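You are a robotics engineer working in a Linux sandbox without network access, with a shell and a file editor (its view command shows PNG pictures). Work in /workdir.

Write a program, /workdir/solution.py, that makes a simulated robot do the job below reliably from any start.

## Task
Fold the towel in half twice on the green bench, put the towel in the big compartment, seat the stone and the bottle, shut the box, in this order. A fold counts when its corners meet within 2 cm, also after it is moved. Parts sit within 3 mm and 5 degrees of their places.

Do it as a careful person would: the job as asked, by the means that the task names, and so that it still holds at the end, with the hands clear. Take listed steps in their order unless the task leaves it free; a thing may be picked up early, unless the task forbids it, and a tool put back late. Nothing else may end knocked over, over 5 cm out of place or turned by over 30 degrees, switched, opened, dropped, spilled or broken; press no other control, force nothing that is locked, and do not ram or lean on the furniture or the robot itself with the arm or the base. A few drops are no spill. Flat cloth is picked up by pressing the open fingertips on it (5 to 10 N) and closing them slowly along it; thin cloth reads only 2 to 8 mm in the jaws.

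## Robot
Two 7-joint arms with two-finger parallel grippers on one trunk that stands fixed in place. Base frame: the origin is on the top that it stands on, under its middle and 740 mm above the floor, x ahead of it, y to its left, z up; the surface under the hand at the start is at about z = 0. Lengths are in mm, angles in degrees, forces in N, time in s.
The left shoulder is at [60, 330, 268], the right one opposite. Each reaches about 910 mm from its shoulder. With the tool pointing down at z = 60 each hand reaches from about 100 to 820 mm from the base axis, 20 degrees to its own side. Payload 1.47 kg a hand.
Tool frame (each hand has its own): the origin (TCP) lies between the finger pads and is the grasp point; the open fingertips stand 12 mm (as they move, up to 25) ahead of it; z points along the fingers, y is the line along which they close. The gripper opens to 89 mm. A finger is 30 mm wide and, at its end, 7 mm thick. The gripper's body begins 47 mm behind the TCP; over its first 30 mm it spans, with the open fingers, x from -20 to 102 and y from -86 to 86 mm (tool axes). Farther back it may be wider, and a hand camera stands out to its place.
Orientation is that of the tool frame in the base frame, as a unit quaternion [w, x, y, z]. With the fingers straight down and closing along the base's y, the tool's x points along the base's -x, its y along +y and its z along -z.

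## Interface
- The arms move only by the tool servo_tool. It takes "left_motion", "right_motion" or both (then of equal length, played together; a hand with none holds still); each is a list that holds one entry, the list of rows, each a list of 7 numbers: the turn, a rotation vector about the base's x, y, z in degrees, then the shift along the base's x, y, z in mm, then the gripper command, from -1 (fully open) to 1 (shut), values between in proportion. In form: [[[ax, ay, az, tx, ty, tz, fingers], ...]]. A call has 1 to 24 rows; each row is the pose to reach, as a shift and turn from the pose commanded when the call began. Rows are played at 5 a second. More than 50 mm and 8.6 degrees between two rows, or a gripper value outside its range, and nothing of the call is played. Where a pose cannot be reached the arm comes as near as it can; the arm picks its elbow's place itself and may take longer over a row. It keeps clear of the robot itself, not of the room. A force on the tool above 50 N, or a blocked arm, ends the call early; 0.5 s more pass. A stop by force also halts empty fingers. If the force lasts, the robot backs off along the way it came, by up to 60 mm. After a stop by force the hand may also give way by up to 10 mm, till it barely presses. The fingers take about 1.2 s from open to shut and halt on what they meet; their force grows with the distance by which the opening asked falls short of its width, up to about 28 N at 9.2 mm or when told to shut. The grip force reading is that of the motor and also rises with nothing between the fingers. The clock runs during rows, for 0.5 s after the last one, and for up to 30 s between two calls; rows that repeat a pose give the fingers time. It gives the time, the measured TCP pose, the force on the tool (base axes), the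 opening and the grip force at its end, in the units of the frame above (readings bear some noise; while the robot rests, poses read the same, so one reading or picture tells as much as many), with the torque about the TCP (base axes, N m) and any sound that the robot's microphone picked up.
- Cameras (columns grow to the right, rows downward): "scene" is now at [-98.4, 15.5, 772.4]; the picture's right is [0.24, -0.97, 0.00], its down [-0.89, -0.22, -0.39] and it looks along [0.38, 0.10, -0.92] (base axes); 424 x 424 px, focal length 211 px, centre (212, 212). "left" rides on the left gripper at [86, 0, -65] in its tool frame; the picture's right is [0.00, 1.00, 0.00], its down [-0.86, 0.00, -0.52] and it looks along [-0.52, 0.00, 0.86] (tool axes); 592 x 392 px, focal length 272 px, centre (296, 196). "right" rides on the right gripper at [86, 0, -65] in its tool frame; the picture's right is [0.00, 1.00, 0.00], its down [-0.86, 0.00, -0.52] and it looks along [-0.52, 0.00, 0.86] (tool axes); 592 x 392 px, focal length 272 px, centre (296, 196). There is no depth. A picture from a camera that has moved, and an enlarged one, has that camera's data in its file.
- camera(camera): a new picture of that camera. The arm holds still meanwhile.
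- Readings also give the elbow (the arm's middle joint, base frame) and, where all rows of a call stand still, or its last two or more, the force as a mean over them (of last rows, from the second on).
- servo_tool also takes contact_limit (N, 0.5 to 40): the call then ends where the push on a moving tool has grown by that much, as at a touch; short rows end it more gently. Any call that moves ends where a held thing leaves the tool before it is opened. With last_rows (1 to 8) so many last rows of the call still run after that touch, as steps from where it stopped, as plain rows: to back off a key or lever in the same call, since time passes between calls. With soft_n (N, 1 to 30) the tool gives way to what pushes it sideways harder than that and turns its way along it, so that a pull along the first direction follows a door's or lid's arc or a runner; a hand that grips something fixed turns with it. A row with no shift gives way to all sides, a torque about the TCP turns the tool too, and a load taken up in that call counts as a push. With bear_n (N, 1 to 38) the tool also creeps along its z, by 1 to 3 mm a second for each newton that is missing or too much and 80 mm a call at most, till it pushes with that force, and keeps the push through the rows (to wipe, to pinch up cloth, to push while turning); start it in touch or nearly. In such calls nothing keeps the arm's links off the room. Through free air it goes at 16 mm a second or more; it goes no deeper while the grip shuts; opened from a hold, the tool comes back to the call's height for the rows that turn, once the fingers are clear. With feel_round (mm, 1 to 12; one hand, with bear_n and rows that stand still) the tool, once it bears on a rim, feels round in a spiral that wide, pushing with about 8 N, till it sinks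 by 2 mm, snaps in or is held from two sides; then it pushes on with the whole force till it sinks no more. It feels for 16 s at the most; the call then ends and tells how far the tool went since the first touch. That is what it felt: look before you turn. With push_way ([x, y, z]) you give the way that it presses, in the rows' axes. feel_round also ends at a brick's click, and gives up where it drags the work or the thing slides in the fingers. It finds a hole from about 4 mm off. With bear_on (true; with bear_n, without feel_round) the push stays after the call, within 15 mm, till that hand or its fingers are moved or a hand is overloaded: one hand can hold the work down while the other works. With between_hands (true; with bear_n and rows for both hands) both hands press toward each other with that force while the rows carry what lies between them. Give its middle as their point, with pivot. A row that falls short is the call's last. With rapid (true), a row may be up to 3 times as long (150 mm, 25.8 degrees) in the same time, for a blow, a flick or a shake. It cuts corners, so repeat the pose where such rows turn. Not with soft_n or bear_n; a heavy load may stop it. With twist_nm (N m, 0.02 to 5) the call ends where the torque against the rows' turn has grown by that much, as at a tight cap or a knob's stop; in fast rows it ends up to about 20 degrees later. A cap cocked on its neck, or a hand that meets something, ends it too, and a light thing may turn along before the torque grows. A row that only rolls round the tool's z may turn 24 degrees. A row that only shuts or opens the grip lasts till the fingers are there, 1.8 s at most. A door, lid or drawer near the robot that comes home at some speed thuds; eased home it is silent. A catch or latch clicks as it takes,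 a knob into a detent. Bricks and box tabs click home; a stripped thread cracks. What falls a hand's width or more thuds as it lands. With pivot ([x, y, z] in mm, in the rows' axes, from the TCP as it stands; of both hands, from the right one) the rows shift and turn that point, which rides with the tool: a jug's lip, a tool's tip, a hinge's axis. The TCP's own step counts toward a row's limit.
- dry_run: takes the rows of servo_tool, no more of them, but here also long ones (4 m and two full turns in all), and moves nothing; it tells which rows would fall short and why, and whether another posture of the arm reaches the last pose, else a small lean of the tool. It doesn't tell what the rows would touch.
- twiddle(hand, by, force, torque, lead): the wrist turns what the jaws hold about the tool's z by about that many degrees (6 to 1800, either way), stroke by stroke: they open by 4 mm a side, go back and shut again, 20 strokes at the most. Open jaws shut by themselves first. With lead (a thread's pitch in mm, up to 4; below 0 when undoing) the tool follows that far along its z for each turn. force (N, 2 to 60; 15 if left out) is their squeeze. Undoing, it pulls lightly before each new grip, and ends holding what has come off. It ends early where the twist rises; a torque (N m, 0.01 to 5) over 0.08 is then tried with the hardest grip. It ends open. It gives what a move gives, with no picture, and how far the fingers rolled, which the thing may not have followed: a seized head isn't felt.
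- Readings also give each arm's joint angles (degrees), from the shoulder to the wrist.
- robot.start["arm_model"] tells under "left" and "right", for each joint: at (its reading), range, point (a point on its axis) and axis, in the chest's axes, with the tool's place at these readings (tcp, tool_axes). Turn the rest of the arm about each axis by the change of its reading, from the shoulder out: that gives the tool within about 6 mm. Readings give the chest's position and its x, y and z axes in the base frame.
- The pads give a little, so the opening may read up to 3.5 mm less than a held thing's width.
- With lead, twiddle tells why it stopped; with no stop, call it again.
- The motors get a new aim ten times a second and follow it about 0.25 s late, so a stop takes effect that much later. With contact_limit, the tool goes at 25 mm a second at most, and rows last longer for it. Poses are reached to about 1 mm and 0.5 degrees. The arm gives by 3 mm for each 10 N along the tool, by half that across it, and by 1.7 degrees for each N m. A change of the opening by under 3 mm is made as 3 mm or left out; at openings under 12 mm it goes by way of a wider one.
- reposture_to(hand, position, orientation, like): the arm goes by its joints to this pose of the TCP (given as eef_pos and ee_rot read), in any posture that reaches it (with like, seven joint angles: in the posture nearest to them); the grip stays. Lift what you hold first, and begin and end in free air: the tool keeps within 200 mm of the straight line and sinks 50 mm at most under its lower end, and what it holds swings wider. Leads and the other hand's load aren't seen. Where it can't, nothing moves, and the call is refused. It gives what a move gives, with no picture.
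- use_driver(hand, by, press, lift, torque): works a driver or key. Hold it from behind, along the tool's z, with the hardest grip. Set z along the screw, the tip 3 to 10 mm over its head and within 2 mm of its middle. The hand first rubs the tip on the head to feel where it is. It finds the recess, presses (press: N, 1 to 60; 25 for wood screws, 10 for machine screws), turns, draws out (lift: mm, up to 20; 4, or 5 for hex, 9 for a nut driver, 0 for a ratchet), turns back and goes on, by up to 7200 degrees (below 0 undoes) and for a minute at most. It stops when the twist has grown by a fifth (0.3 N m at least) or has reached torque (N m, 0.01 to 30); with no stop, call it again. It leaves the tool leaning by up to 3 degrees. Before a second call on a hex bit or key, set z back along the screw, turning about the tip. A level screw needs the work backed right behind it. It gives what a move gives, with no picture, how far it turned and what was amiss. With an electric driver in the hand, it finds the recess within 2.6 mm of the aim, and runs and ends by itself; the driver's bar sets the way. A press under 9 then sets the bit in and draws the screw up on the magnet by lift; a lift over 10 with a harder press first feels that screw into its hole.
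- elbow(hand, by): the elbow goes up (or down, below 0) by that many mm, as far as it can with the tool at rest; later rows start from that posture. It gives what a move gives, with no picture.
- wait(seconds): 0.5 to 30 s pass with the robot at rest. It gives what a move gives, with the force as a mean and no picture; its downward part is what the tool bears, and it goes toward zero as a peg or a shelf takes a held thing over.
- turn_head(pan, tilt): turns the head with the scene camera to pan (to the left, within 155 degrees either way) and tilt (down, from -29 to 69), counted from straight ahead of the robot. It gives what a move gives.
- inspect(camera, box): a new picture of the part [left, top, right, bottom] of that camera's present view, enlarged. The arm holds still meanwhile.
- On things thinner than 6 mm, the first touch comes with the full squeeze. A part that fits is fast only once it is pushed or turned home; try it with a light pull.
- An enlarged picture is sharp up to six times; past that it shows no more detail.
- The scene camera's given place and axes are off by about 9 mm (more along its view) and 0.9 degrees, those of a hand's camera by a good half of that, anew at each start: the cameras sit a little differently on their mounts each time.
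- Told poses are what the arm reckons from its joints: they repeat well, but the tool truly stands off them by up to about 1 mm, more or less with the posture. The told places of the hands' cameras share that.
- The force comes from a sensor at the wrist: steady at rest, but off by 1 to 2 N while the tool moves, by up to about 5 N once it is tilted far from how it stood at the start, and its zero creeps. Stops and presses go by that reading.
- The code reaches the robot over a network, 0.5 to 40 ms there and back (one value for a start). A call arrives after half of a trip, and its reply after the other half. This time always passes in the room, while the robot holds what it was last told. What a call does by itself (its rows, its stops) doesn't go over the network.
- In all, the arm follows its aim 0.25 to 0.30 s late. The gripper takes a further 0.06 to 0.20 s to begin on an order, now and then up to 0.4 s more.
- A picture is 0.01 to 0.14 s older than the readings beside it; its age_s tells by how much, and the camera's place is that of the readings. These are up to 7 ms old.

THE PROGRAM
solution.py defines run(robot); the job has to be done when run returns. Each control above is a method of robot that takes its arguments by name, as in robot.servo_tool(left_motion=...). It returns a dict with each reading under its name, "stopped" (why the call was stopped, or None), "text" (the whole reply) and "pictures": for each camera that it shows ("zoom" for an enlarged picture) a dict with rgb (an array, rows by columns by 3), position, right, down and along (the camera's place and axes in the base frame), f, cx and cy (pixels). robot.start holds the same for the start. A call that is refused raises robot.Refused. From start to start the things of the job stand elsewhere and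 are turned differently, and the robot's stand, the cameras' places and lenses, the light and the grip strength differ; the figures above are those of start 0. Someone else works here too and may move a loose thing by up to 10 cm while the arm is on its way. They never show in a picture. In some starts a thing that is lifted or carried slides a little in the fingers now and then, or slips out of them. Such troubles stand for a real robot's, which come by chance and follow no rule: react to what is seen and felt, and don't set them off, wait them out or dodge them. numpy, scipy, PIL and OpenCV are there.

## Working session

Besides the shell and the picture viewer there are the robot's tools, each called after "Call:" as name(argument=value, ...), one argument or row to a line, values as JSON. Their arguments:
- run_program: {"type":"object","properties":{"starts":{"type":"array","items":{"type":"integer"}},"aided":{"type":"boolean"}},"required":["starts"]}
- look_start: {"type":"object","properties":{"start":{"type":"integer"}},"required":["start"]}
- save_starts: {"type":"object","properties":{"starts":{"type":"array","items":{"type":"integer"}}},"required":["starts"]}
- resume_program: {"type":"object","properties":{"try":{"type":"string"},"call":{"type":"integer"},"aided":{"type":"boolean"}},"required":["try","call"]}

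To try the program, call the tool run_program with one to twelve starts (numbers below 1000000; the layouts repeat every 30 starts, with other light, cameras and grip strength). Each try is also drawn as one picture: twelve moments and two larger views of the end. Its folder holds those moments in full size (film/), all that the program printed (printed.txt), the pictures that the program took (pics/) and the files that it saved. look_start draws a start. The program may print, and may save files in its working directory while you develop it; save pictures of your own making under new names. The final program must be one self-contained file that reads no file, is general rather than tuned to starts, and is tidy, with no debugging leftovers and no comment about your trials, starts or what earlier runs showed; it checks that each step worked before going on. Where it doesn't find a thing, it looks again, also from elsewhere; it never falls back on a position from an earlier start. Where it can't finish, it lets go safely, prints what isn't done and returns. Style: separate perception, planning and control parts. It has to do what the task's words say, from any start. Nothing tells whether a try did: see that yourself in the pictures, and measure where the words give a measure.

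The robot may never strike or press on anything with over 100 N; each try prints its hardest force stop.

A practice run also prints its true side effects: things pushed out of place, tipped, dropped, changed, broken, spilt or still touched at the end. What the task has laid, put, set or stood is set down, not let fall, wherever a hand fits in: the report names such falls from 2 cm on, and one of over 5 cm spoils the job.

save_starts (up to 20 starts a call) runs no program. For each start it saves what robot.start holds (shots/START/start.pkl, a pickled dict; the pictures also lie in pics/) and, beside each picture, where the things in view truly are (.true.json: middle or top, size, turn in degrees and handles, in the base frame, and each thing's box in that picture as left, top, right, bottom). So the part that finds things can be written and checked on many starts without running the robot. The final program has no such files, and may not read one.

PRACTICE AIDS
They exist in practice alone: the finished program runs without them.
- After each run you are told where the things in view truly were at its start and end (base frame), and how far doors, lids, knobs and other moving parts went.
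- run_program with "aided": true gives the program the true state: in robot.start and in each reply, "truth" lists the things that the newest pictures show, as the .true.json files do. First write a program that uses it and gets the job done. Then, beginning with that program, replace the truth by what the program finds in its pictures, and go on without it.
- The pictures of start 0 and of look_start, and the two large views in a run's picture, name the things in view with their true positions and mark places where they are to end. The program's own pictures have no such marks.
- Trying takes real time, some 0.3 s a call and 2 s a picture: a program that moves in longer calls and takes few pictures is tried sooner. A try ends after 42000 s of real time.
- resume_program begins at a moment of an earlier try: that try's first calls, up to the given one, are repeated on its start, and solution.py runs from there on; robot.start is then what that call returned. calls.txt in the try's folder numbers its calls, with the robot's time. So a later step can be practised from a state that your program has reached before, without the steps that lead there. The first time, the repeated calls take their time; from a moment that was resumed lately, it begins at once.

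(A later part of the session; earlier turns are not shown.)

```bash
cd /workdir; ls runs | tail -3; python3 dev/fa.py 184; python3 dev/fl.py "TOWEL bitten|laid|released|patted" stow 184_start{2,7,10,12,16}; python3 dev/fl.py "carried|laid|spread" stow 184_start{0,4,6,8,15}; grep -E "TROUBLE|STOP|COURSE|TEXT|carried" runs/184_start3/log.txt | cut -c1-200 | uniq -f2 | sed -n 3,9p
```

```text
184_start6
184_start7
184_start8
184_0 w5.3 B(-2,4) rel -2,-2,3 -11,-4,12 =16 wip -2,-3,3 -10,-3,8 =12 =12
184_2 w6.4 B(-3,0) rel -4,-3,4 -12,-6,11 =18 wip -4,-4,3 -12,-6,9 =16 =16
184_4 w5.9 B(1,1) rel -4,-4,7 -14,-2,11 =17 wip -2,-2,4 -12,-2,6 =14 =14
184_6 w6.4 B(-2,1) rel 7,4,4 -5,-4,6 =14 wip 6,2,4 -6,-4,5 =14 =14
184_8 w6.5 B(1,-1) rel -6,-2,8 -12,0,9 =14 wip -6,-4,3 -14,0,6 =14 =14
184_10 w5.6 B(-1,-10) rel 12,8,5 0,-3,8 =19 wip 12,7,5 -1,-4,6 =17 =17
184_12 w6.8 B(-2,-3) rel -4,-4,2 -10,12,15 =20 wip -3,-5,2 -8,6,10 =14 =14
184_16 w5.1 B(-2,2) rel -1,-5,6 -9,-5,18 =20 wip -2,-4,5 -8,-6,14 =16 =16
184_18 w10.4 B(1,10) rel 0,37,20 -162,-53,1 =187 wip 4,40,16 -163,-51,1 =191 =191
184_3 w6.4 B(1,5) rel -4,-4,3 -8,8,6 =14 wip -4,-4,3 -6,4,6 =10 =10
184_7 w7.2 B(3,3) rel 6,-8,4 4,-4,8 =10 wip 6,-8,4 4,-4,7 =10 =10
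184_15 w4.0 B(0,2) rel -4,-2,3 -15,-3,6 =16 wip -3,-4,3 -12,-4,5 =14 =14
184_2 bitten [[-3,7,19],[3,7,1],[3,10,5],[3,8,7]] 19 | laid [[-79,1,61],[-76,6,35],[-79,3,44],[-78,3,51]] 27 | released [[-92,34,22],[-84,22,7],[-92,26,14],[-91,33,14]] 21 | patted [[-92,37,17],[-78,37,7],[-94,30,8],[-93,36,7]] 18
184_7 bitten [[1,14,11],[-1,11,6],[0,12,4],[3,14,1]] 10 | laid [[-82,-2,55],[-81,-2,46],[-80,-1,44],[-80,0,41]] 14 | released [[-93,-32,18],[-98,17,7],[-96,3,9],[-107,-17,7]] 50 | patted [[-90,-28,19],[-98,17,7],[-97,4,9],[-111,-17,7]] 47
184_10 bitten [[0,0,14],[-1,4,22],[1,7,22],[-3,2,5]] 18 | laid [[-75,2,54],[-77,0,64],[-83,2,65],[-78,0,47]] 19 | released [[-90,0,18],[-92,-11,41],[-94,-10,38],[-89,-7,13]] 28 | patted [[-91,3,8],[-96,-19,9],[-98,-13,9],[-98,-6,8]] 23
184_12 bitten [[-2,11,33],[-1,14,5],[-2,16,23],[2,16,22]] 28 | laid [[-78,-2,74],[-85,-2,47],[-86,-2,64],[-87,-2,66]] 28 | released [[-90,-18,33],[-87,-33,7],[-95,-37,17],[-95,-31,18]] 30 | patted [[-91,-24,21],[-87,-38,7],[-96,-39,13],[-96,-34,14]] 20
184_16 bitten [[-2,2,19],[2,16,1],[3,9,33],[0,11,26]] 33 | laid [[-75,-5,59],[-88,-2,42],[-78,-3,75],[-82,-3,65]] 35 | released [[-82,-19,21],[-102,7,7],[-97,-9,43],[-98,-10,33]] 40 | patted [[-74,-20,16],[-108,6,7],[-101,-5,17],[-100,-9,12]] 44
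184_0 carried [[19,-78,142],[6,-74,112],[-3,-79,131],[4,-80,130]] 33 | laid [[111,-15,22],[117,-15,24],[99,-33,32],[107,-24,33]] 26 | spread [[104,-16,14],[117,-15,17],[98,-35,26],[106,-27,26]] 29
184_4 carried [[-2,-99,152],[-34,-41,104],[5,-88,126],[4,-88,136]] 82 | laid [[104,-2,15],[93,-40,40],[116,16,8],[112,14,13]] 68 | spread [[100,-2,11],[98,-35,36],[113,18,7],[110,15,9]] 62
184_6 carried [[42,-81,124],[23,-87,131],[22,-64,106],[23,-79,121]] 34 | laid [[89,40,50],[101,29,38],[110,23,32],[100,32,40]] 33 | spread [[91,40,45],[100,29,32],[109,24,30],[99,34,37]] 29
184_8 carried [[-23,-74,136],[-27,-23,100],[-4,-70,115],[-17,-67,121]] 62 | laid [[104,-26,26],[101,-32,41],[118,-15,22],[112,-20,26]] 31 | spread [[105,-16,17],[107,-28,34],[119,-9,11],[114,-12,16]] 33
184_15 carried [[-21,-77,139],[7,-60,111],[6,-74,121],[-7,-68,123]] 42 | laid [[92,-39,41],[112,-22,33],[112,-19,33],[98,-35,44]] 29 | spread [[98,-33,30],[116,-18,20],[115,-16,19],[105,-30,34]] 27
[101 163s] COURSE Stroke(kind='pinch', offsets=(-3.0,), width=0.0, length=300.0) (Jaw(hand='left', side=-1, lean=0.0),) 5.92 [[288.0, -242.0, 122.0]] [ 484. -242.  180.]
[200 318s] COURSE Stroke(kind='flip', offsets=(75.0,), width=150.0, length=np.float64(309.35348703663783)) (Jaw(hand='right', side=-1, lean=0.0),) 10.57 [[436.0, -392.0, 86.0]] [ 510.3 -410.7   86.1]
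[245 374s] COURSE Stroke(kind='stow', offsets=(0.0,), width=150.0, length=300.0) (Jaw(hand='left', side=1, lean=0.0),) 8.29 [[385.0, -222.0, 489.0]] [251.7  52.5 569.4]
[257 396s] STOP servo_tool stopped in row 2 (left hand): the held thing left the tool
[262 412s] TOWEL carried top 293 [[-3,-79,142],[-20,-17,97],[-9,-60,108],[-4,-63,118]] 29 79
[265 416s] STOP servo_tool stopped in row 6 (left hand): the force on the tool passed its limit at 50 N (the readings are from after the stop) [-47.9   1.4   3.7 154.9  -0.2  23.4 -73.4] [-54.7 -30.8 
[265 418s] TROUBLE stopped in row 6 (left hand): the force on the tool passed its limit at 50 N (the readings are from after the stop); the commanded pose is now the measured one
```

```bash
cd /workdir && for v in src_v3 src_v4; do grep -n "def stowing_hold" -A4 $v/g_strokes.py; grep -n '"stow": Rub\|^STOW\|STOW =' $v/g_strokes.py | cut -c1-220; done; ls; ls dev | tr '\n' ' '; python3 dev/fs.py "carried,released" 184_start{2,7,10,12,16} 183_start{7,12,16} 184_start3
```

```text
179:def stowing_hold(tips):
180-    """`tips` faces from the four tips of the folded towel to its middle."""
181-    return Hold(STOW, [placed(tips, 21.0)])
182-
183-
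58:         "flip": Rub(55.0, 0.0, 0.35, 2.0, 8.0), "stow": Rub(70.0, 0.0, 0.35, 3.0, 8.0), "shift": Rub(88.0, 88.0, 0.0, 0.0, 8.0)}
170:STOW, SHIFT = Stroke("stow", (0.0,), HALF_SIDE), Stroke("shift", (0.0,), TOWEL_SIDE)
226:def stowing_hold(tips):
227-    """`tips` faces from the four tips of the folded towel to its middle."""
228-    return Hold(STOW, [placed(tips, 21.0)])
229-
230-
59:         "flip": Rub(55.0, 0.0, 0.35, 2.0, 8.0), "stow": Rub(70.0, 0.0, 0.35, 3.0, 8.0), "shift": Rub(88.0, 88.0, 0.0, 0.0, 8.0)}
151:STOW, SHIFT = Stroke("stow", (0.0,), HALF_SIDE), Stroke("shift", (0.0,), TOWEL_SIDE)
dev
pics
runs
shots
solution.py
src
src_v1
src_v2
src_v3
src_v4
src_v5
start0
__pycache__ air.py air0.py all.py b.sh bite.py bite2.py build.py calib.py calib2.py calib3.py calib4.py cat.py chk.py cloth.py colors.py course9.pkl cs.py cu.py data e1.py e10.py e11.py e12.py e2.py e20.py e21.py e22.py e23.py e24.py e3.py e30.py e31.py e32.py e33.py e34.py e35.py e36.py e37.py e38.py e39.py e4.py e40.py e41.py e42.py e43.py e44.py e45.py e46.py e47.py e48.py e49.py e5.py e50.py e51.py e52.py e53.py e54.py e55.py e6.py e60.py e61.py e62.py e63.py e64.py e65.py e66.py e67.py e68.py e69.py e7.py e8.py e9.py ed.py edge1.py en.py fa.py fake.py feas.py fl.py fs.py heap.py hk.py ho.py hooks.py iklog.pkl iktest.py kn.py last.sh lg.sh lib.py logs.sh m.png m1.png m2.png maps.png maps.py maps2.py mont.py nop.py off.py p1.py p2.py pl1.py queue.json res.py rigid.py sc1.py seen.py sh.py show.py side.py space.py st1.py st2.py st3.py stow.py survey.py survey0.png survey1.png sv.py t1.py t2.py t3.py t4.py t5.py t6.py tail.py towels.png tr0.py tr1.py tr2.py tr3.py truth.py tw0.py tw1.py tw2.py var.py views.py vs.py x1.py x2.py xl2.py xlib.py zv.py zz.py 
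```

View /workdir/dev/m.png

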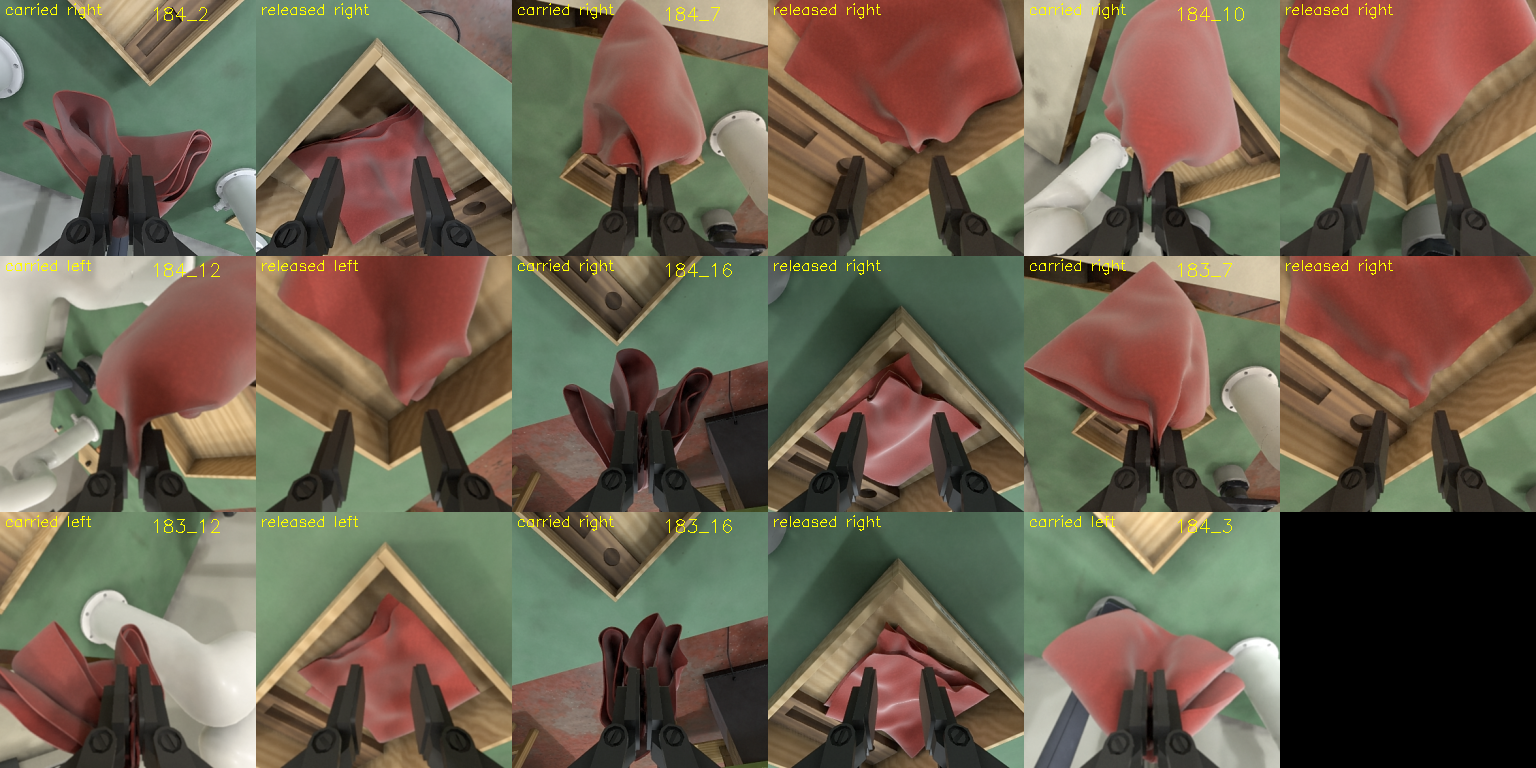

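```bash
cd /workdir && cat > dev/e70.py <<'E'
WIDE = START in (0, 3, 4, 6, 8, 15)
FIRST = 70.0 if WIDE else 56.0; PIN = FIRST - 10
LANE = 75.0 if START % 4 in (0, 3) else 55.0
BITES["stow"] = Rub(FIRST, 0.0, 0.55, 4.0, 8.0)
Stroke.frames = lambda s, st, along: [placed(st, along, o) for o in s.offsets]
_way, _lifts, _rel = Stroke.way.fget, Stroke.lifts.fget, Stroke.release.fget
Stroke.way = property(lambda s: ((125.0, 215.0), (120.0, 155.0), (70.0, 112.0), (15.0, 75.0), (PIN - 68, 34.0), (PIN - 76, 14.0)) if s.kind == 'stow' else _way(s))
Stroke.lifts = property(lambda s: ((25.0, 0.0, 70.0), (85.0, 0.0, 130.0), (100.0, 0.0, 215.0)) if s.kind == 'stow' else _lifts(s))
Stroke.release = property(lambda s: (PIN, PIN / 2) if s.kind == 'stow' else _rel(s))
def end_hold(tips, side): return Hold(STOW, [placed(placed(tips, 0., 0., 45 * side), PIN - FIRST / 2, -side * LANE)])
_nh = Stroke.next_holds
Stroke.next_holds = lambda s, fr: [end_hold(*s.tips(fr), s.side)] if s.kind == 'flip' else _nh(s, fr)
_fh = folded_holds
def folded_holds(towel, stroke, station):
    h = _fh(towel, stroke, station); _S['side'] = stroke.side
    return [end_hold(placed(placed(h[0].bites[0], 0., 0., -90.), -TIPS_DEPTH), stroke.side)] if h and stroke.kind == 'flip' else h
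_ff = StrokePlanner._free_frames
def _ff1(s, stroke):
    a, b, c = _ff(s, stroke); return (a - [0, 0, 45.] if stroke is STOW else a), b, c
StrokePlanner._free_frames = _ff1
def _stow(self, course):
    st = course.station; side = _S['side']
    tw("carried", self.state[0]); peek2("carried", self)
    self._glide([np.c_[placed(s, 0., side * (75 - LANE)), s[:, 3:]] for s in course.lay], 16.0, settle=1)
    self._check_grip()
    self.eyes.look(self.hands[0]); tw("laid", st)
    self._release(STOW); peek2("released", self); tw("released", st)
    fr = placed(st, -45., side * 50.)[None]; self._glide([PAT.state(fr, 0., 80.)], 20.); self._play([self.state], [0.])
    self._glide([PAT.state(fr, 0., 45.)], 20.); self._glide([PAT.state(fr, 0., 10.)], 6., contact_limit=6.)
    self._glide([self._at_height(80.0)], 15.0); peek2("patted", self); tw("patted", st)
    return STOW, st
Folder._stow = _stow
LIMIT = 900
E
sh dev/b.sh dev/cloth.py dev/nop.py dev/var.py dev/e70.py; python3 dev/chk.py; sed -n '/^\[262/,/^\[300/p' runs/184_start3/log.txt | cut -c1-250; sed -n '262,272p' runs/184_start3/calls.txt | cut -c1-200; python3 - <<'E'
import pickle,glob
for f in sorted(glob.glob('/workdir/runs/184_start3/v*.pkl')):
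    d=pickle.load(open(f,'rb')); t=[t for t in d['truth'] or [] if t['name']=='cleaning kit box']
    if t and 200<int(f[-7:-4])<330: print(f[-7:-4],t[0]['centre'],t[0]['yaw'],end=' | ')
E
```

```text
[262 412s] TOWEL carried top 293 [[-3,-79,142],[-20,-17,97],[-9,-60,108],[-4,-63,118]] 29 79
[265 416s] STOP servo_tool stopped in row 6 (left hand): the force on the tool passed its limit at 50 N (the readings are from after the stop) [-47.9   1.4   3.7 154.9  -0.2  23.4 -73.4] [-54.7 -30.8  -0.2 140.1  -0.1  70.7   0.1]
[265 418s] TROUBLE stopped in row 6 (left hand): the force on the tool passed its limit at 50 N (the readings are from after the stop); the commanded pose is now the measured one
[286 448s] folded? [25.6 21.8] 0.94
[286 448s] TOWEL seen flip top 49 [[95,390,27],[114,387,49],[86,396,32],[85,394,29]] 10 36
[296 466s] TROUBLE the bottle is not in the fingers
[317 496s] COURSE Stroke(kind='spread', offsets=(0.0,), width=150.0, length=325.0) (Jaw(hand='right', side=-1, lean=0.0),) 134.28 [[307.0, 105.0, -116.0]] [ 418.  -88. -105.]
[322 504s] TROUBLE the fingers met something under the towel
[344 532s] folded? [24.3 23.1] 0.94
[344 532s] TOWEL seen flip top 49 [[95,389,27],[114,387,49],[86,396,31],[85,394,28]] 11 36
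[344 532s] COURSE Stroke(kind='spread', offsets=(0.0,), width=150.0, length=325.0) (Jaw(hand='right', side=1, lean=0.0),) 134.76 [[251.0, 132.0, -119.0]] [ 286. -132.  -75.]
[349 544s] TROUBLE the fingers met something under the towel
[371 574s] folded? [24.1 23.3] 0.94
[371 574s] TOWEL seen flip top 49 [[95,389,26],[114,387,49],[86,396,30],[85,394,28]] 11 36
[390 606s] COURSE Stroke(kind='spread', offsets=(0.0,), width=150.0, length=325.0) (Jaw(hand='right', side=1, lean=0.0),) 135.29 [[155.0, 73.0, -16.0]] [ 220. -154.  -45.]
[397 619s] TROUBLE the towel is not where it was
[419 646s] folded? [23.3 22.3] 0.95
[419 646s] TOWEL seen flip top 44 [[98,390,27],[115,387,44],[89,395,31],[87,394,28]] 11 33
[419 646s] COURSE Stroke(kind='spread', offsets=(0.0,), width=150.0, length=325.0) (Jaw(hand='right', side=1, lean=0.0),) 136.32 [[195.0, 153.0, -28.0]] [ 418. -132.  -90.]
[424 663s] TROUBLE the fingers met something under the towel
[446 692s] folded? [22.2 21.3] 0.95
[446 692s] TOWEL seen flip top 44 [[92,380,27],[110,376,44],[85,386,31],[82,385,28]] 11 33
[446 692s] COURSE Stroke(kind='spread', offsets=(0.0,), width=150.0, length=325.0) (Jaw(hand='right', side=1, lean=0.0),) 135.66 [[162.0, 19.0, -15.0]] [ 418. -132.  -90.]
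[455 712s] TOWEL bitten top 39 [[11,-4,24],[10,13,39],[9,-12,22],[10,-15,23]] 8 32
[455 712s] bitten [(9.6, 27.9)]
[458 719s] STOP servo_tool stopped in row 20 (right hand): the held thing left the tool
[478 750s] TOWEL seen spread top 51 [[26,-18,17],[23,4,50],[6,-22,43],[9,-24,41]] 30 40
[478 750s] COURSE Stroke(kind='spread', offsets=(0.0,), width=150.0, length=325.0) (Jaw(hand='right', side=-1, lean=0.0),) 134.1 [[516.0, -189.0, -175.0]] [ 418. -418. -255.]
[487 772s] TOWEL bitten top 55 [[113,-37,21],[105,-51,55],[132,-66,40],[132,-63,40]] 33 40
[487 772s] bitten [(3.5, 6.2)]
[511 807s] TOWEL seen spread top 71 [[81,-10,59],[126,-61,32],[185,78,1],[187,67,10]] 72 154
[511 807s] TOWEL end top 71 [[407,-337,59],[444,-281,32],[295,-259,1],[305,-255,10]] 72 154
262 411.6 s servo_tool
263 411.6 s inspect
264 416.4 s servo_tool
265 418.2 s servo_tool
266 420.5 s servo_tool
267 421.9 s servo_tool
268 422.6 s servo_tool
269 425.5 s reposture_to
270 426.5 s turn_head
271 426.5 s camera
272 429.4 s reposture_to
206 [260.0, 81.0, 31.0] -15.0 | 210 [260.0, 81.0, 31.0] -15.0 | 212 [260.0, 81.0, 31.0] -15.0 | 214 [260.0, 81.0, 31.0] -15.0 | 217 [260.0, 81.0, 31.0] -15.0 | 222 [260.0, 81.0, 31.0] -15.0 | 227 [260.0, 81.0, 31.0] -15.0 | 228 [260.0, 81.0, 31.0] -15.0 | 233 [260.0, 81.0, 31.0] -15.0 | 235 [260.0, 81.0, 31.0] -15.0 | 237 [260.0, 81.0, 31.0] -15.0 | 239 [260.0, 81.0, 31.0] -15.0 | 241 [260.0, 81.0, 31.0] -15.0 | 243 [260.0, 81.0, 31.0] -15.0 | 245 [260.0, 81.0, 31.0] -15.0 | 253 [260.0, 81.0, 31.0] -15.0 | 260 [260.0, 81.0, 31.0] -15.0 | 263 [260.0, 81.0, 31.0] -15.0 | 271 [260.0, 81.0, 31.0] -15.0 | 274 [260.0, 81.0, 31.0] -15.0 | 276 [260.0, 81.0, 31.0] -15.0 | 278 [260.0, 81.0, 31.0] -15.0 | 280 [260.0, 81.0, 31.0] -15.0 | 282 [260.0, 81.0, 31.0] -15.0 | 284 [260.0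, 81.0, 31.0] -15.0 | 286 [260.0, 81.0, 31.0] -15.0 | 289 [260.0, 81.0, 31.0] -15.0 | 292 [260.0, 81.0, 31.0] -15.0 | 301 [260.0, 81.0, 31.0] -15.0 | 304 [260.0, 81.0, 31.0] -15.0 | 309 [260.0, 81.0, 31.0] -15.0 | 312 [260.0, 81.0, 31.0] -15.0 | 328 [260.0, 81.0, 31.0] -15.0 | 
```

Call:
run_program(
  starts=[0,2,3,4,5,6,7,8,10,12,15,16],
  aided=true,
)

```text
start 0: the program ran to its end; ended at 377 s after 263 calls; force stops 0; side effects: none; picture: runs/185_start0/film.png
truly, at the start (base frame, mm): towel middle [200.0, 112.0, 16.0], its own corners [[180.0, 106.0, 1.0], [164.0, 37.0, 12.0], [151.0, 84.0, 24.0], [236.0, 231.0, 1.0]], 26% lying open; green bench top [274.0, 112.0, 0.0], turned -90.0 degrees; big compartment top [255.0, -162.0, 6.0], turned -37.0 degrees; cleaning kit box middle [273.0, -138.0, 31.0], turned -37.0 degrees; oilstone middle [38.0, 120.0, 13.0], turned 157.0 degrees; dropper bottle middle [71.0, 542.0, 23.0], turned 163.0 degrees; kit box lid middle [284.0, 424.0, 20.0], turned -29.0 degrees
truly, at the end (base frame, mm): towel middle [241.0, -154.0, 12.0], its own corners [[338.0, -136.0, 7.0], [337.0, -147.0, 7.0], [329.0, -154.0, 9.0], [338.0, -139.0, 7.0]], 25% lying open; green bench top [274.0, 112.0, 0.0], turned -90.0 degrees; big compartment top [256.0, -164.0, 6.0], turned -37.0 degrees; cleaning kit box middle [274.0, -139.0, 31.0], turned -37.0 degrees; dropper bottle middle [71.0, 542.0, 23.0], turned 163.0 degrees; kit box lid middle [302.0, 591.0, 20.0], turned 91.0 degrees; red plug middle [93.0, -855.0, 7.0], turned 0.0 degrees
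!a posture was refused: it |halve|6|flip|16|stow|20|13|min

start 2: the program ran to its end; ended at 415 s after 284 calls; force stops 0; side effects: none; picture: runs/185_start2/film.png
truly, at the start (base frame, mm): towel middle [263.0, -210.0, 16.0], its own corners [[285.0, -199.0, 1.0], [306.0, -176.0, 23.0], [284.0, -136.0, 14.0], [218.0, -295.0, 1.0]], 28% lying open; green bench top [126.0, -187.0, 0.0], turned 89.0 degrees; big compartment top [328.0, 191.0, 6.0], turned 164.0 degrees; cleaning kit box middle [320.0, 162.0, 31.0], turned 164.0 degrees; oilstone middle [425.0, -170.0, 13.0], turned -143.0 degrees; dropper bottle middle [346.0, -352.0, 23.0], turned -98.0 degrees; kit box lid middle [41.0, -532.0, 20.0], turned 89.0 degrees
truly, at the end (base frame, mm): towel middle [325.0, 186.0, 11.0], its own corners [[279.0, 249.0, 7.0], [279.0, 276.0, 17.0], [288.0, 278.0, 16.0], [282.0, 279.0, 14.0]], 26% lying open; green bench top [126.0, -187.0, 0.0], turned 89.0 degrees; big compartment top [329.0, 197.0, 6.0], turned 164.0 degrees; cleaning kit box middle [321.0, 167.0, 31.0], turned 164.0 degrees; dropper bottle middle [294.0, -642.0, 23.0], turned -9.0 degrees; kit box lid middle [41.0, -532.0, 20.0], turned 89.0 degrees
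shift|halve|9|flip|16|stow|32|14|min

start 3: the program ran to its end; ended at 466 s after 308 calls; force stops 0; side effects: none; picture: runs/185_start3/film.png
truly, at the start (base frame, mm): towel middle [317.0, -187.0, 16.0], its own corners [[339.0, -185.0, 1.0], [356.0, -121.0, 7.0], [337.0, -122.0, 7.0], [261.0, -284.0, 1.0]], 29% lying open; green bench top [196.0, -212.0, 0.0], turned 95.0 degrees; big compartment top [252.0, 51.0, 6.0], turned -15.0 degrees; cleaning kit box middle [260.0, 81.0, 31.0], turned -15.0 degrees; oilstone middle [355.0, -324.0, 13.0], turned -89.0 degrees; dropper bottle middle [453.0, -502.0, 23.0], turned -139.0 degrees; kit box lid middle [170.0, -620.0, 20.0], turned -135.0 degrees
truly, at the end (base frame, mm): towel middle [252.0, 54.0, 12.0], its own corners [[218.0, 145.0, 10.0], [205.0, 134.0, 7.0], [200.0, 137.0, 9.0], [210.0, 147.0, 7.0]], 25% lying open; green bench top [196.0, -212.0, 0.0], turned 95.0 degrees; big compartment top [248.0, 52.0, 6.0], turned -16.0 degrees; cleaning kit box middle [257.0, 81.0, 31.0], turned -16.0 degrees; oilstone middle [439.0, -642.0, 13.0], turned 91.0 degrees; dropper bottle middle [-27.0, -711.0, 23.0], turned -138.0 degrees; kit box lid middle [170.0, -620.0, 20.0], turned -135.0 degrees
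shift|halve|6|shift|flip|11|stow|20|15|min

start 4: the program ran to its end; ended at 424 s after 282 calls; force stops 0; side effects: none; picture: runs/185_start4/film.png
truly, at the start (base frame, mm): towel middle [258.0, -100.0, 17.0], its own corners [[274.0, -101.0, 1.0], [311.0, -44.0, 6.0], [302.0, -35.0, 6.0], [199.0, -192.0, 1.0]], 26% lying open; green bench top [172.0, -148.0, 0.0], turned 93.0 degrees; big compartment top [274.0, 177.0, 6.0], turned -132.0 degrees; cleaning kit box middle [297.0, 156.0, 31.0], turned -132.0 degrees; oilstone middle [435.0, -209.0, 13.0], turned 27.0 degrees; dropper bottle middle [230.0, -328.0, 23.0], turned -27.0 degrees; kit box lid middle [255.0, -597.0, 20.0], turned 80.0 degrees
truly, at the end (base frame, mm): towel middle [266.0, 169.0, 12.0], its own corners [[362.0, 172.0, 12.0], [354.0, 173.0, 7.0], [366.0, 179.0, 7.0], [370.0, 171.0, 9.0]], 26% lying open; green bench top [172.0, -148.0, 0.0], turned 93.0 degrees; big compartment top [275.0, 179.0, 6.0], turned -133.0 degrees; cleaning kit box middle [298.0, 158.0, 31.0], turned -133.0 degrees; oilstone middle [-21.0, -588.0, 13.0], turned -63.0 degrees; kit box lid middle [255.0, -597.0, 20.0], turned 80.0 degrees
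halve|10|shift|flip|13|stow|16|14|min

start 5: the program ran to its end; ended at 429 s after 271 calls; force stops 0; side effects: none; picture: runs/185_start5/film.png
truly, at the start (base frame, mm): towel middle [252.0, 42.0, 18.0], its own corners [[270.0, 50.0, 1.0], [282.0, 113.0, 26.0], [289.0, 98.0, 42.0], [212.0, -70.0, 1.0]], 26% lying open; green bench top [150.0, 38.0, 0.0], turned 96.0 degrees; big compartment top [295.0, 355.0, 6.0], turned -2.0 degrees; cleaning kit box middle [296.0, 386.0, 31.0], turned -2.0 degrees; oilstone middle [411.0, -6.0, 13.0], turned 30.0 degrees; dropper bottle middle [412.0, -352.0, 23.0], turned 126.0 degrees; kit box lid middle [335.0, -181.0, 20.0], turned 96.0 degrees
truly, at the end (base frame, mm): towel middle [278.0, 347.0, 16.0], its own corners [[364.0, 287.0, 9.0], [358.0, 272.0, 12.0], [295.0, 307.0, 7.0], [363.0, 284.0, 7.0]], 25% lying open; green bench top [150.0, 38.0, 0.0], turned 96.0 degrees; big compartment top [299.0, 354.0, 6.0], turned -1.0 degrees; cleaning kit box middle [299.0, 385.0, 31.0], turned -1.0 degrees; oilstone middle [-147.0, 498.0, 13.0], turned 30.0 degrees; dropper bottle middle [412.0, -352.0, 23.0], turned 126.0 degrees; kit box lid middle [281.0, -365.0, 20.0], turned -174.0 degrees
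halve|4|flip|11|stow|72|15|min

start 6: the program ran to its end; ended at 421 s after 291 calls; force stops 0; side effects: none; picture: runs/185_start6/film.png
truly, at the start (base frame, mm): towel middle [362.0, -228.0, 15.0], its own corners [[379.0, -208.0, 1.0], [401.0, -161.0, 12.0], [402.0, -211.0, 26.0], [313.0, -344.0, 1.0]], 28% lying open; green bench top [199.0, -209.0, 0.0], turned 96.0 degrees; big compartment top [193.0, 124.0, 6.0], turned -162.0 degrees; cleaning kit box middle [203.0, 95.0, 31.0], turned -162.0 degrees; oilstone middle [477.0, -340.0, 13.0], turned -31.0 degrees; dropper bottle middle [473.0, -469.0, 23.0], turned -20.0 degrees; kit box lid middle [307.0, -517.0, 20.0], turned 172.0 degrees
truly, at the end (base frame, mm): towel middle [198.0, 120.0, 12.0], its own corners [[110.0, 167.0, 9.0], [112.0, 171.0, 19.0], [124.0, 159.0, 7.0], [111.0, 160.0, 7.0]], 26% lying open; green bench top [199.0, -209.0, 0.0], turned 96.0 degrees; big compartment top [185.0, 124.0, 6.0], turned -160.0 degrees; cleaning kit box middle [195.0, 95.0, 31.0], turned -160.0 degrees; oilstone middle [16.0, -613.0, 13.0], turned -76.0 degrees; kit box lid middle [297.0, -633.0, 20.0], turned -83.0 degrees
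halve|11|flip|9|stow|21|15|min

start 7: the program ran to its end; ended at 371 s after 245 calls; force stops 0; side effects: none; picture: runs/185_start7/film.png
truly, at the start (base frame, mm): towel middle [245.0, 151.0, 14.0], its own corners [[224.0, 144.0, 1.0], [199.0, 108.0, 24.0], [198.0, 90.0, 19.0], [312.0, 257.0, 1.0]], 29% lying open; green bench top [304.0, 104.0, 0.0], turned -94.0 degrees; big compartment top [284.0, -271.0, 6.0], turned -39.0 degrees; cleaning kit box middle [303.0, -247.0, 31.0], turned -39.0 degrees; oilstone middle [70.0, 151.0, 13.0], turned 37.0 degrees; kit box lid middle [407.0, 464.0, 20.0], turned -141.0 degrees
truly, at the end (base frame, mm): towel middle [283.0, -278.0, 12.0], its own corners [[261.0, -179.0, 9.0], [280.0, -191.0, 7.0], [280.0, -185.0, 8.0], [269.0, -170.0, 7.0]], 26% lying open; green bench top [304.0, 104.0, 0.0], turned -94.0 degrees; big compartment top [284.0, -271.0, 6.0], turned -39.0 degrees; cleaning kit box middle [303.0, -247.0, 31.0], turned -39.0 degrees; oilstone middle [70.0, 151.0, 13.0], turned 37.0 degrees; kit box lid middle [513.0, 551.0, 20.0], turned -96.0 degrees
halve|6|!stopped in row 3 (left han|flip|14|stow|24|13|min

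start 8: the program ran to its end; ended at 462 s after 314 calls; force stops 0; side effects: none; picture: runs/185_start8/film.png
truly, at the start (base frame, mm): towel middle [220.0, -145.0, 15.0], its own corners [[241.0, -145.0, 1.0], [281.0, -96.0, 4.0], [270.0, -136.0, 23.0], [138.0, -231.0, 1.0]], 28% lying open; green bench top [175.0, -183.0, 0.0], turned 95.0 degrees; big compartment top [188.0, 89.0, 6.0], turned 7.0 degrees; cleaning kit box middle [184.0, 120.0, 31.0], turned 7.0 degrees; oilstone middle [387.0, -29.0, 13.0], turned -171.0 degrees; dropper bottle middle [503.0, -595.0, 23.0], turned -45.0 degrees; kit box lid middle [301.0, -436.0, 20.0], turned 86.0 degrees
truly, at the end (base frame, mm): towel middle [195.0, 83.0, 12.0], its own corners [[126.0, 153.0, 8.0], [130.0, 120.0, 12.0], [119.0, 126.0, 10.0], [120.0, 145.0, 7.0]], 25% lying open; green bench top [175.0, -183.0, 0.0], turned 95.0 degrees; big compartment top [182.0, 88.0, 6.0], turned 5.0 degrees; cleaning kit box middle [179.0, 119.0, 31.0], turned 5.0 degrees; oilstone middle [62.0, -619.0, 13.0], turned -131.0 degrees; dropper bottle middle [503.0, -595.0, 23.0], turned -45.0 degrees; kit box lid middle [235.0, -635.0, 20.0], turned 86.0 degrees
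!a posture was refused: it |!stone is not in fingers|shift|halve|6|flip|17|stow|33|15|min

start 10: the program ran to its end; ended at 375 s after 259 calls; force stops 0; side effects: none; picture: runs/185_start10/film.png
truly, at the start (base frame, mm): towel middle [313.0, -142.0, 18.0], its own corners [[331.0, -134.0, 1.0], [345.0, -89.0, 25.0], [344.0, -82.0, 29.0], [264.0, -241.0, 1.0]], 26% lying open; green bench top [162.0, -165.0, 0.0], turned 87.0 degrees; big compartment top [221.0, 153.0, 6.0], turned -110.0 degrees; cleaning kit box middle [250.0, 142.0, 31.0], turned -110.0 degrees; oilstone middle [295.0, -299.0, 13.0], turned -113.0 degrees; dropper bottle middle [298.0, -406.0, 23.0], turned -178.0 degrees; kit box lid middle [95.0, -567.0, 20.0], turned -38.0 degrees
truly, at the end (base frame, mm): towel middle [219.0, 140.0, 10.0], its own corners [[308.0, 184.0, 15.0], [307.0, 190.0, 7.0], [307.0, 191.0, 9.0], [310.0, 188.0, 10.0]], 26% lying open; green bench top [162.0, -165.0, 0.0], turned 87.0 degrees; big compartment top [222.0, 155.0, 6.0], turned -110.0 degrees; cleaning kit box middle [251.0, 145.0, 31.0], turned -110.0 degrees; kit box lid middle [95.0, -567.0, 20.0], turned -38.0 degrees
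halve|4|flip|15|stow|10|13|min

start 12: the program ran to its end; ended at 411 s after 272 calls; force stops 0; side effects: none; picture: runs/185_start12/film.png
truly, at the start (base frame, mm): towel middle [312.0, -173.0, 17.0], its own corners [[333.0, -167.0, 1.0], [371.0, -119.0, 12.0], [370.0, -162.0, 26.0], [246.0, -274.0, 1.0]], 27% lying open; green bench top [161.0, -174.0, 0.0], turned 87.0 degrees; big compartment top [312.0, 158.0, 6.0], turned -18.0 degrees; cleaning kit box middle [322.0, 188.0, 31.0], turned -18.0 degrees; oilstone middle [182.0, -347.0, 13.0], turned 22.0 degrees; dropper bottle middle [434.0, -297.0, 23.0], turned -116.0 degrees; kit box lid middle [151.0, -562.0, 20.0], turned -164.0 degrees
truly, at the end (base frame, mm): towel middle [311.0, 82.0, 25.0], its own corners [[331.0, 45.0, 1.0], [251.0, 220.0, 7.0], [257.0, 221.0, 7.0], [336.0, 43.0, 2.0]], 36% lying open; green bench top [161.0, -174.0, 0.0], turned 87.0 degrees; big compartment top [312.0, 158.0, 6.0], turned -18.0 degrees; cleaning kit box middle [322.0, 188.0, 31.0], turned -18.0 degrees; oilstone middle [182.0, -347.0, 13.0], turned 22.0 degrees; kit box lid middle [151.0, -562.0, 20.0], turned -164.0 degrees; blue plug middle [477.0, 771.0, 7.0], turned 177.0 degrees
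shift|halve|5|flip|38|stow|196|14|min

start 15: the program ran to its end; ended at 429 s after 285 calls; force stops 0; side effects: none; picture: runs/185_start15/film.png
truly, at the start (base frame, mm): towel middle [230.0, -130.0, 16.0], its own corners [[249.0, -126.0, 1.0], [281.0, -99.0, 27.0], [282.0, -97.0, 27.0], [157.0, -223.0, 1.0]], 26% lying open; green bench top [156.0, -174.0, 0.0], turned 96.0 degrees; big compartment top [244.0, 143.0, 6.0], turned 128.0 degrees; cleaning kit box middle [220.0, 124.0, 31.0], turned 128.0 degrees; oilstone middle [446.0, -339.0, 13.0], turned -32.0 degrees; dropper bottle middle [192.0, -363.0, 23.0], turned 122.0 degrees; kit box lid middle [327.0, -545.0, 20.0], turned 85.0 degrees
truly, at the end (base frame, mm): towel middle [255.0, 150.0, 11.0], its own corners [[235.0, 59.0, 7.0], [238.0, 49.0, 12.0], [225.0, 55.0, 10.0], [232.0, 53.0, 9.0]], 26% lying open; green bench top [156.0, -174.0, 0.0], turned 96.0 degrees; big compartment top [244.0, 143.0, 6.0], turned 128.0 degrees; cleaning kit box middle [220.0, 124.0, 31.0], turned 128.0 degrees; oilstone middle [69.0, -676.0, 13.0], turned 13.0 degrees; dropper bottle middle [-48.0, -551.0, 23.0], turned 122.0 degrees; kit box lid middle [327.0, -545.0, 20.0], turned 85.0 degrees
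shift|halve|4|flip|12|stow|14|14|min

start 16: the program ran to its end; ended at 460 s after 295 calls; force stops 0; side effects: none; picture: runs/185_start16/film.png
truly, at the start (base frame, mm): towel middle [292.0, -169.0, 16.0], its own corners [[313.0, -167.0, 1.0], [352.0, -137.0, 18.0], [347.0, -132.0, 24.0], [219.0, -271.0, 1.0]], 28% lying open; green bench top [201.0, -202.0, 0.0], turned 94.0 degrees; big compartment top [217.0, 79.0, 6.0], turned -149.0 degrees; cleaning kit box middle [233.0, 52.0, 31.0], turned -149.0 degrees; oilstone middle [459.0, -191.0, 13.0], turned -173.0 degrees; dropper bottle middle [413.0, -310.0, 23.0], turned 96.0 degrees; kit box lid middle [342.0, -531.0, 20.0], turned -152.0 degrees
truly, at the end (base frame, mm): towel middle [220.0, 81.0, 11.0], its own corners [[125.0, 105.0, 10.0], [120.0, 91.0, 15.0], [124.0, 93.0, 7.0], [117.0, 93.0, 9.0]], 26% lying open; green bench top [201.0, -202.0, 0.0], turned 94.0 degrees; big compartment top [214.0, 84.0, 6.0], turned -149.0 degrees; cleaning kit box middle [230.0, 57.0, 31.0], turned -149.0 degrees; dropper bottle middle [8.0, -670.0, 23.0], turned -84.0 degrees; kit box lid middle [342.0, -647.0, 20.0], turned 88.0 degrees
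halve|15|flip|17|stow|16|15|min
```

```bash
cd /workdir && cat > dev/sa.py <<'E'
import sys,glob,re,numpy as np
# stow analysis: L1 absolute, L2..L4 relative to L1; x into the cloth, y towards the tips' side
for d in sorted(sum([glob.glob(f'/workdir/runs/{r}_start*') for r in sys.argv[2:]],[]),key=lambda d:(d.split('_')[0],int(d.split('start')[1]))):
    on=False; out=[]; pre=None; order=None; f=lambda v:','.join(str(int(round(x))) for x in v)
    for l in open(d+'/log.txt'):
        m=re.search(r'TOWEL (\w+).*?(\[\[.*\]\]) (\d+) (\d+)',l)
        if 'COURSE' in l:
            on="'stow'" in l
            if "'flip'" in l: side=-1 if 'offsets=(-' in l else 1
            if on and order: K=pre[order]*[-1,-side,1]; out.append('pre '+' '.join(f((k-K[0])[:2]) for k in K[1:]))
        if on and 'bitten [' in l and 'TOWEL' not in l: out.append('w'+l.split('[(')[1].split(',')[0])
        if m:
            K=np.array(eval(m[2]),float)
            if m[1]=='seen': pre=K
            if m[1]=='peeled': i=np.argsort(-K[:,0]); order=sorted(i[:2],key=lambda k:pre[k,2])+sorted(i[2:],key=lambda k:-pre[k,2])
            elif on and order and re.match(sys.argv[1],m[1]):
                K=K[order]*[1,side,1]; out.append(f'| {m[1][:3]} ({f(K[0])}) '+' '.join(f(k-K[0]) for k in K[1:])+f' ={m[4]}')
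    print(d.split('/')[-1].replace('start',''),' '.join(out))
E
python3 dev/sa.py "bitten|rel|patt" 185; grep -E "STOP" runs/185_start7/log.txt | cut -c1-250;  python3 dev/fs.py "bitten:-1,carried,released" 185_start{0,2,3,4,5,6,7,8,10,12}
```

```text
185_0 pre 0,-5 6,3 12,4 | bit (-1,42,1) 10,-12,5 8,3,18 21,23,39 =50 w4.4 | rel (-57,60,7) 1,-8,2 5,6,3 6,9,6 =18 | pat (-57,62,7) 2,-10,2 4,7,0 6,10,0 =20
185_2 pre 2,8 -4,1 10,10 | bit (19,42,4) -7,1,16 -6,-1,18 8,9,33 =35 w12.4 | rel (-43,64,7) -28,3,11 -29,-2,13 -24,7,15 =31 | pat (-42,63,7) -30,6,7 -31,0,9 -26,8,10 =32
185_3 pre -2,-6 1,-1 7,-6 | bit (0,49,7) 4,-4,12 -1,3,9 28,22,39 =53 w4.8 | rel (-67,64,7) -5,-3,0 -1,9,0 6,13,10 =22 | pat (-67,66,7) -6,2,2 1,14,0 9,14,3 =20
185_4 pre -4,-5 7,-7 0,2 | bit (7,48,1) 0,-2,0 25,18,45 7,8,36 =56 w5.6 | rel (-52,62,7) -12,2,0 -4,5,19 -9,10,16 =21 | pat (-52,61,7) -12,5,0 -4,7,5 -9,14,2 =16
185_5 pre -2,0 -6,-4 3,0 | bit (8,41,1) -3,-3,0 4,-1,21 19,11,38 =46 w10.3 | rel (-1,47,7) -68,20,0 -68,17,2 -63,32,6 =71 | pat (-1,47,7) -68,21,0 -69,18,2 -64,33,5 =72
185_6 pre -5,-6 -6,-6 -1,-2 | bit (11,40,3) 4,-9,-2 7,-1,7 7,11,36 =43 w8.5 | rel (-61,61,7) -1,2,6 -3,5,12 0,7,29 =30 | pat (-55,54,7) -12,5,0 -11,12,2 -8,15,12 =21
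185_7 pre -2,-5 -5,8 -3,5 | bit (0,51,1) 3,0,16 3,16,29 24,22,31 =45 w7.6 | rel (-62,55,7) -4,0,2 -9,18,0 3,18,1 =20 | pat (-61,53,7) -5,4,1 -9,22,0 3,22,2 =24
185_8 pre 0,-2 8,3 16,1 | bit (12,33,8) -5,-6,0 -7,14,21 -2,37,28 =51 w6.8 | rel (-54,41,15) -10,3,-2 -9,21,4 -1,32,8 =32 | pat (-54,37,12) -10,7,-2 -7,26,-5 0,34,-4 =33
185_10 pre 0,1 3,3 13,2 | bit (14,46,5) 0,2,3 -1,2,14 14,5,31 =35 w10.4 | rel (-62,68,7) -2,1,2 1,4,4 4,3,12 =13 | pat (-64,69,7) -1,-1,2 1,3,3 6,3,8 =10
185_12 pre -2,3 -35,-13 -24,-6 | bit (22,72,1) -1,2,2 -27,-26,13 -21,-12,13 =40 w2.5 | rel (100,-55,1) 0,-5,1 -144,125,7 -141,130,7 =196 | pat (100,-55,1) 0,-5,1 -144,126,6 -141,131,6 =196
185_15 pre -2,4 -8,-2 3,2 | bit (0,51,1) -1,-3,4 -2,-10,12 11,17,37 =42 w7.3 | rel (-59,60,7) -6,-1,1 -10,-7,9 -5,7,12 =16 | pat (-59,61,7) -6,3,2 -10,-3,3 -4,10,5 =14
185_16 pre 0,-2 -5,-12 5,2 | bit (5,57,1) 0,-2,14 -3,-3,16 13,15,27 =34 w6.0 | rel (-60,70,7) -5,5,2 -9,-9,4 3,5,20 =25 | pat (-60,72,7) -3,6,2 -9,-7,3 0,5,8 =16
[170 262s] STOP servo_tool stopped in row 3 (left hand): the held thing left the tool
```

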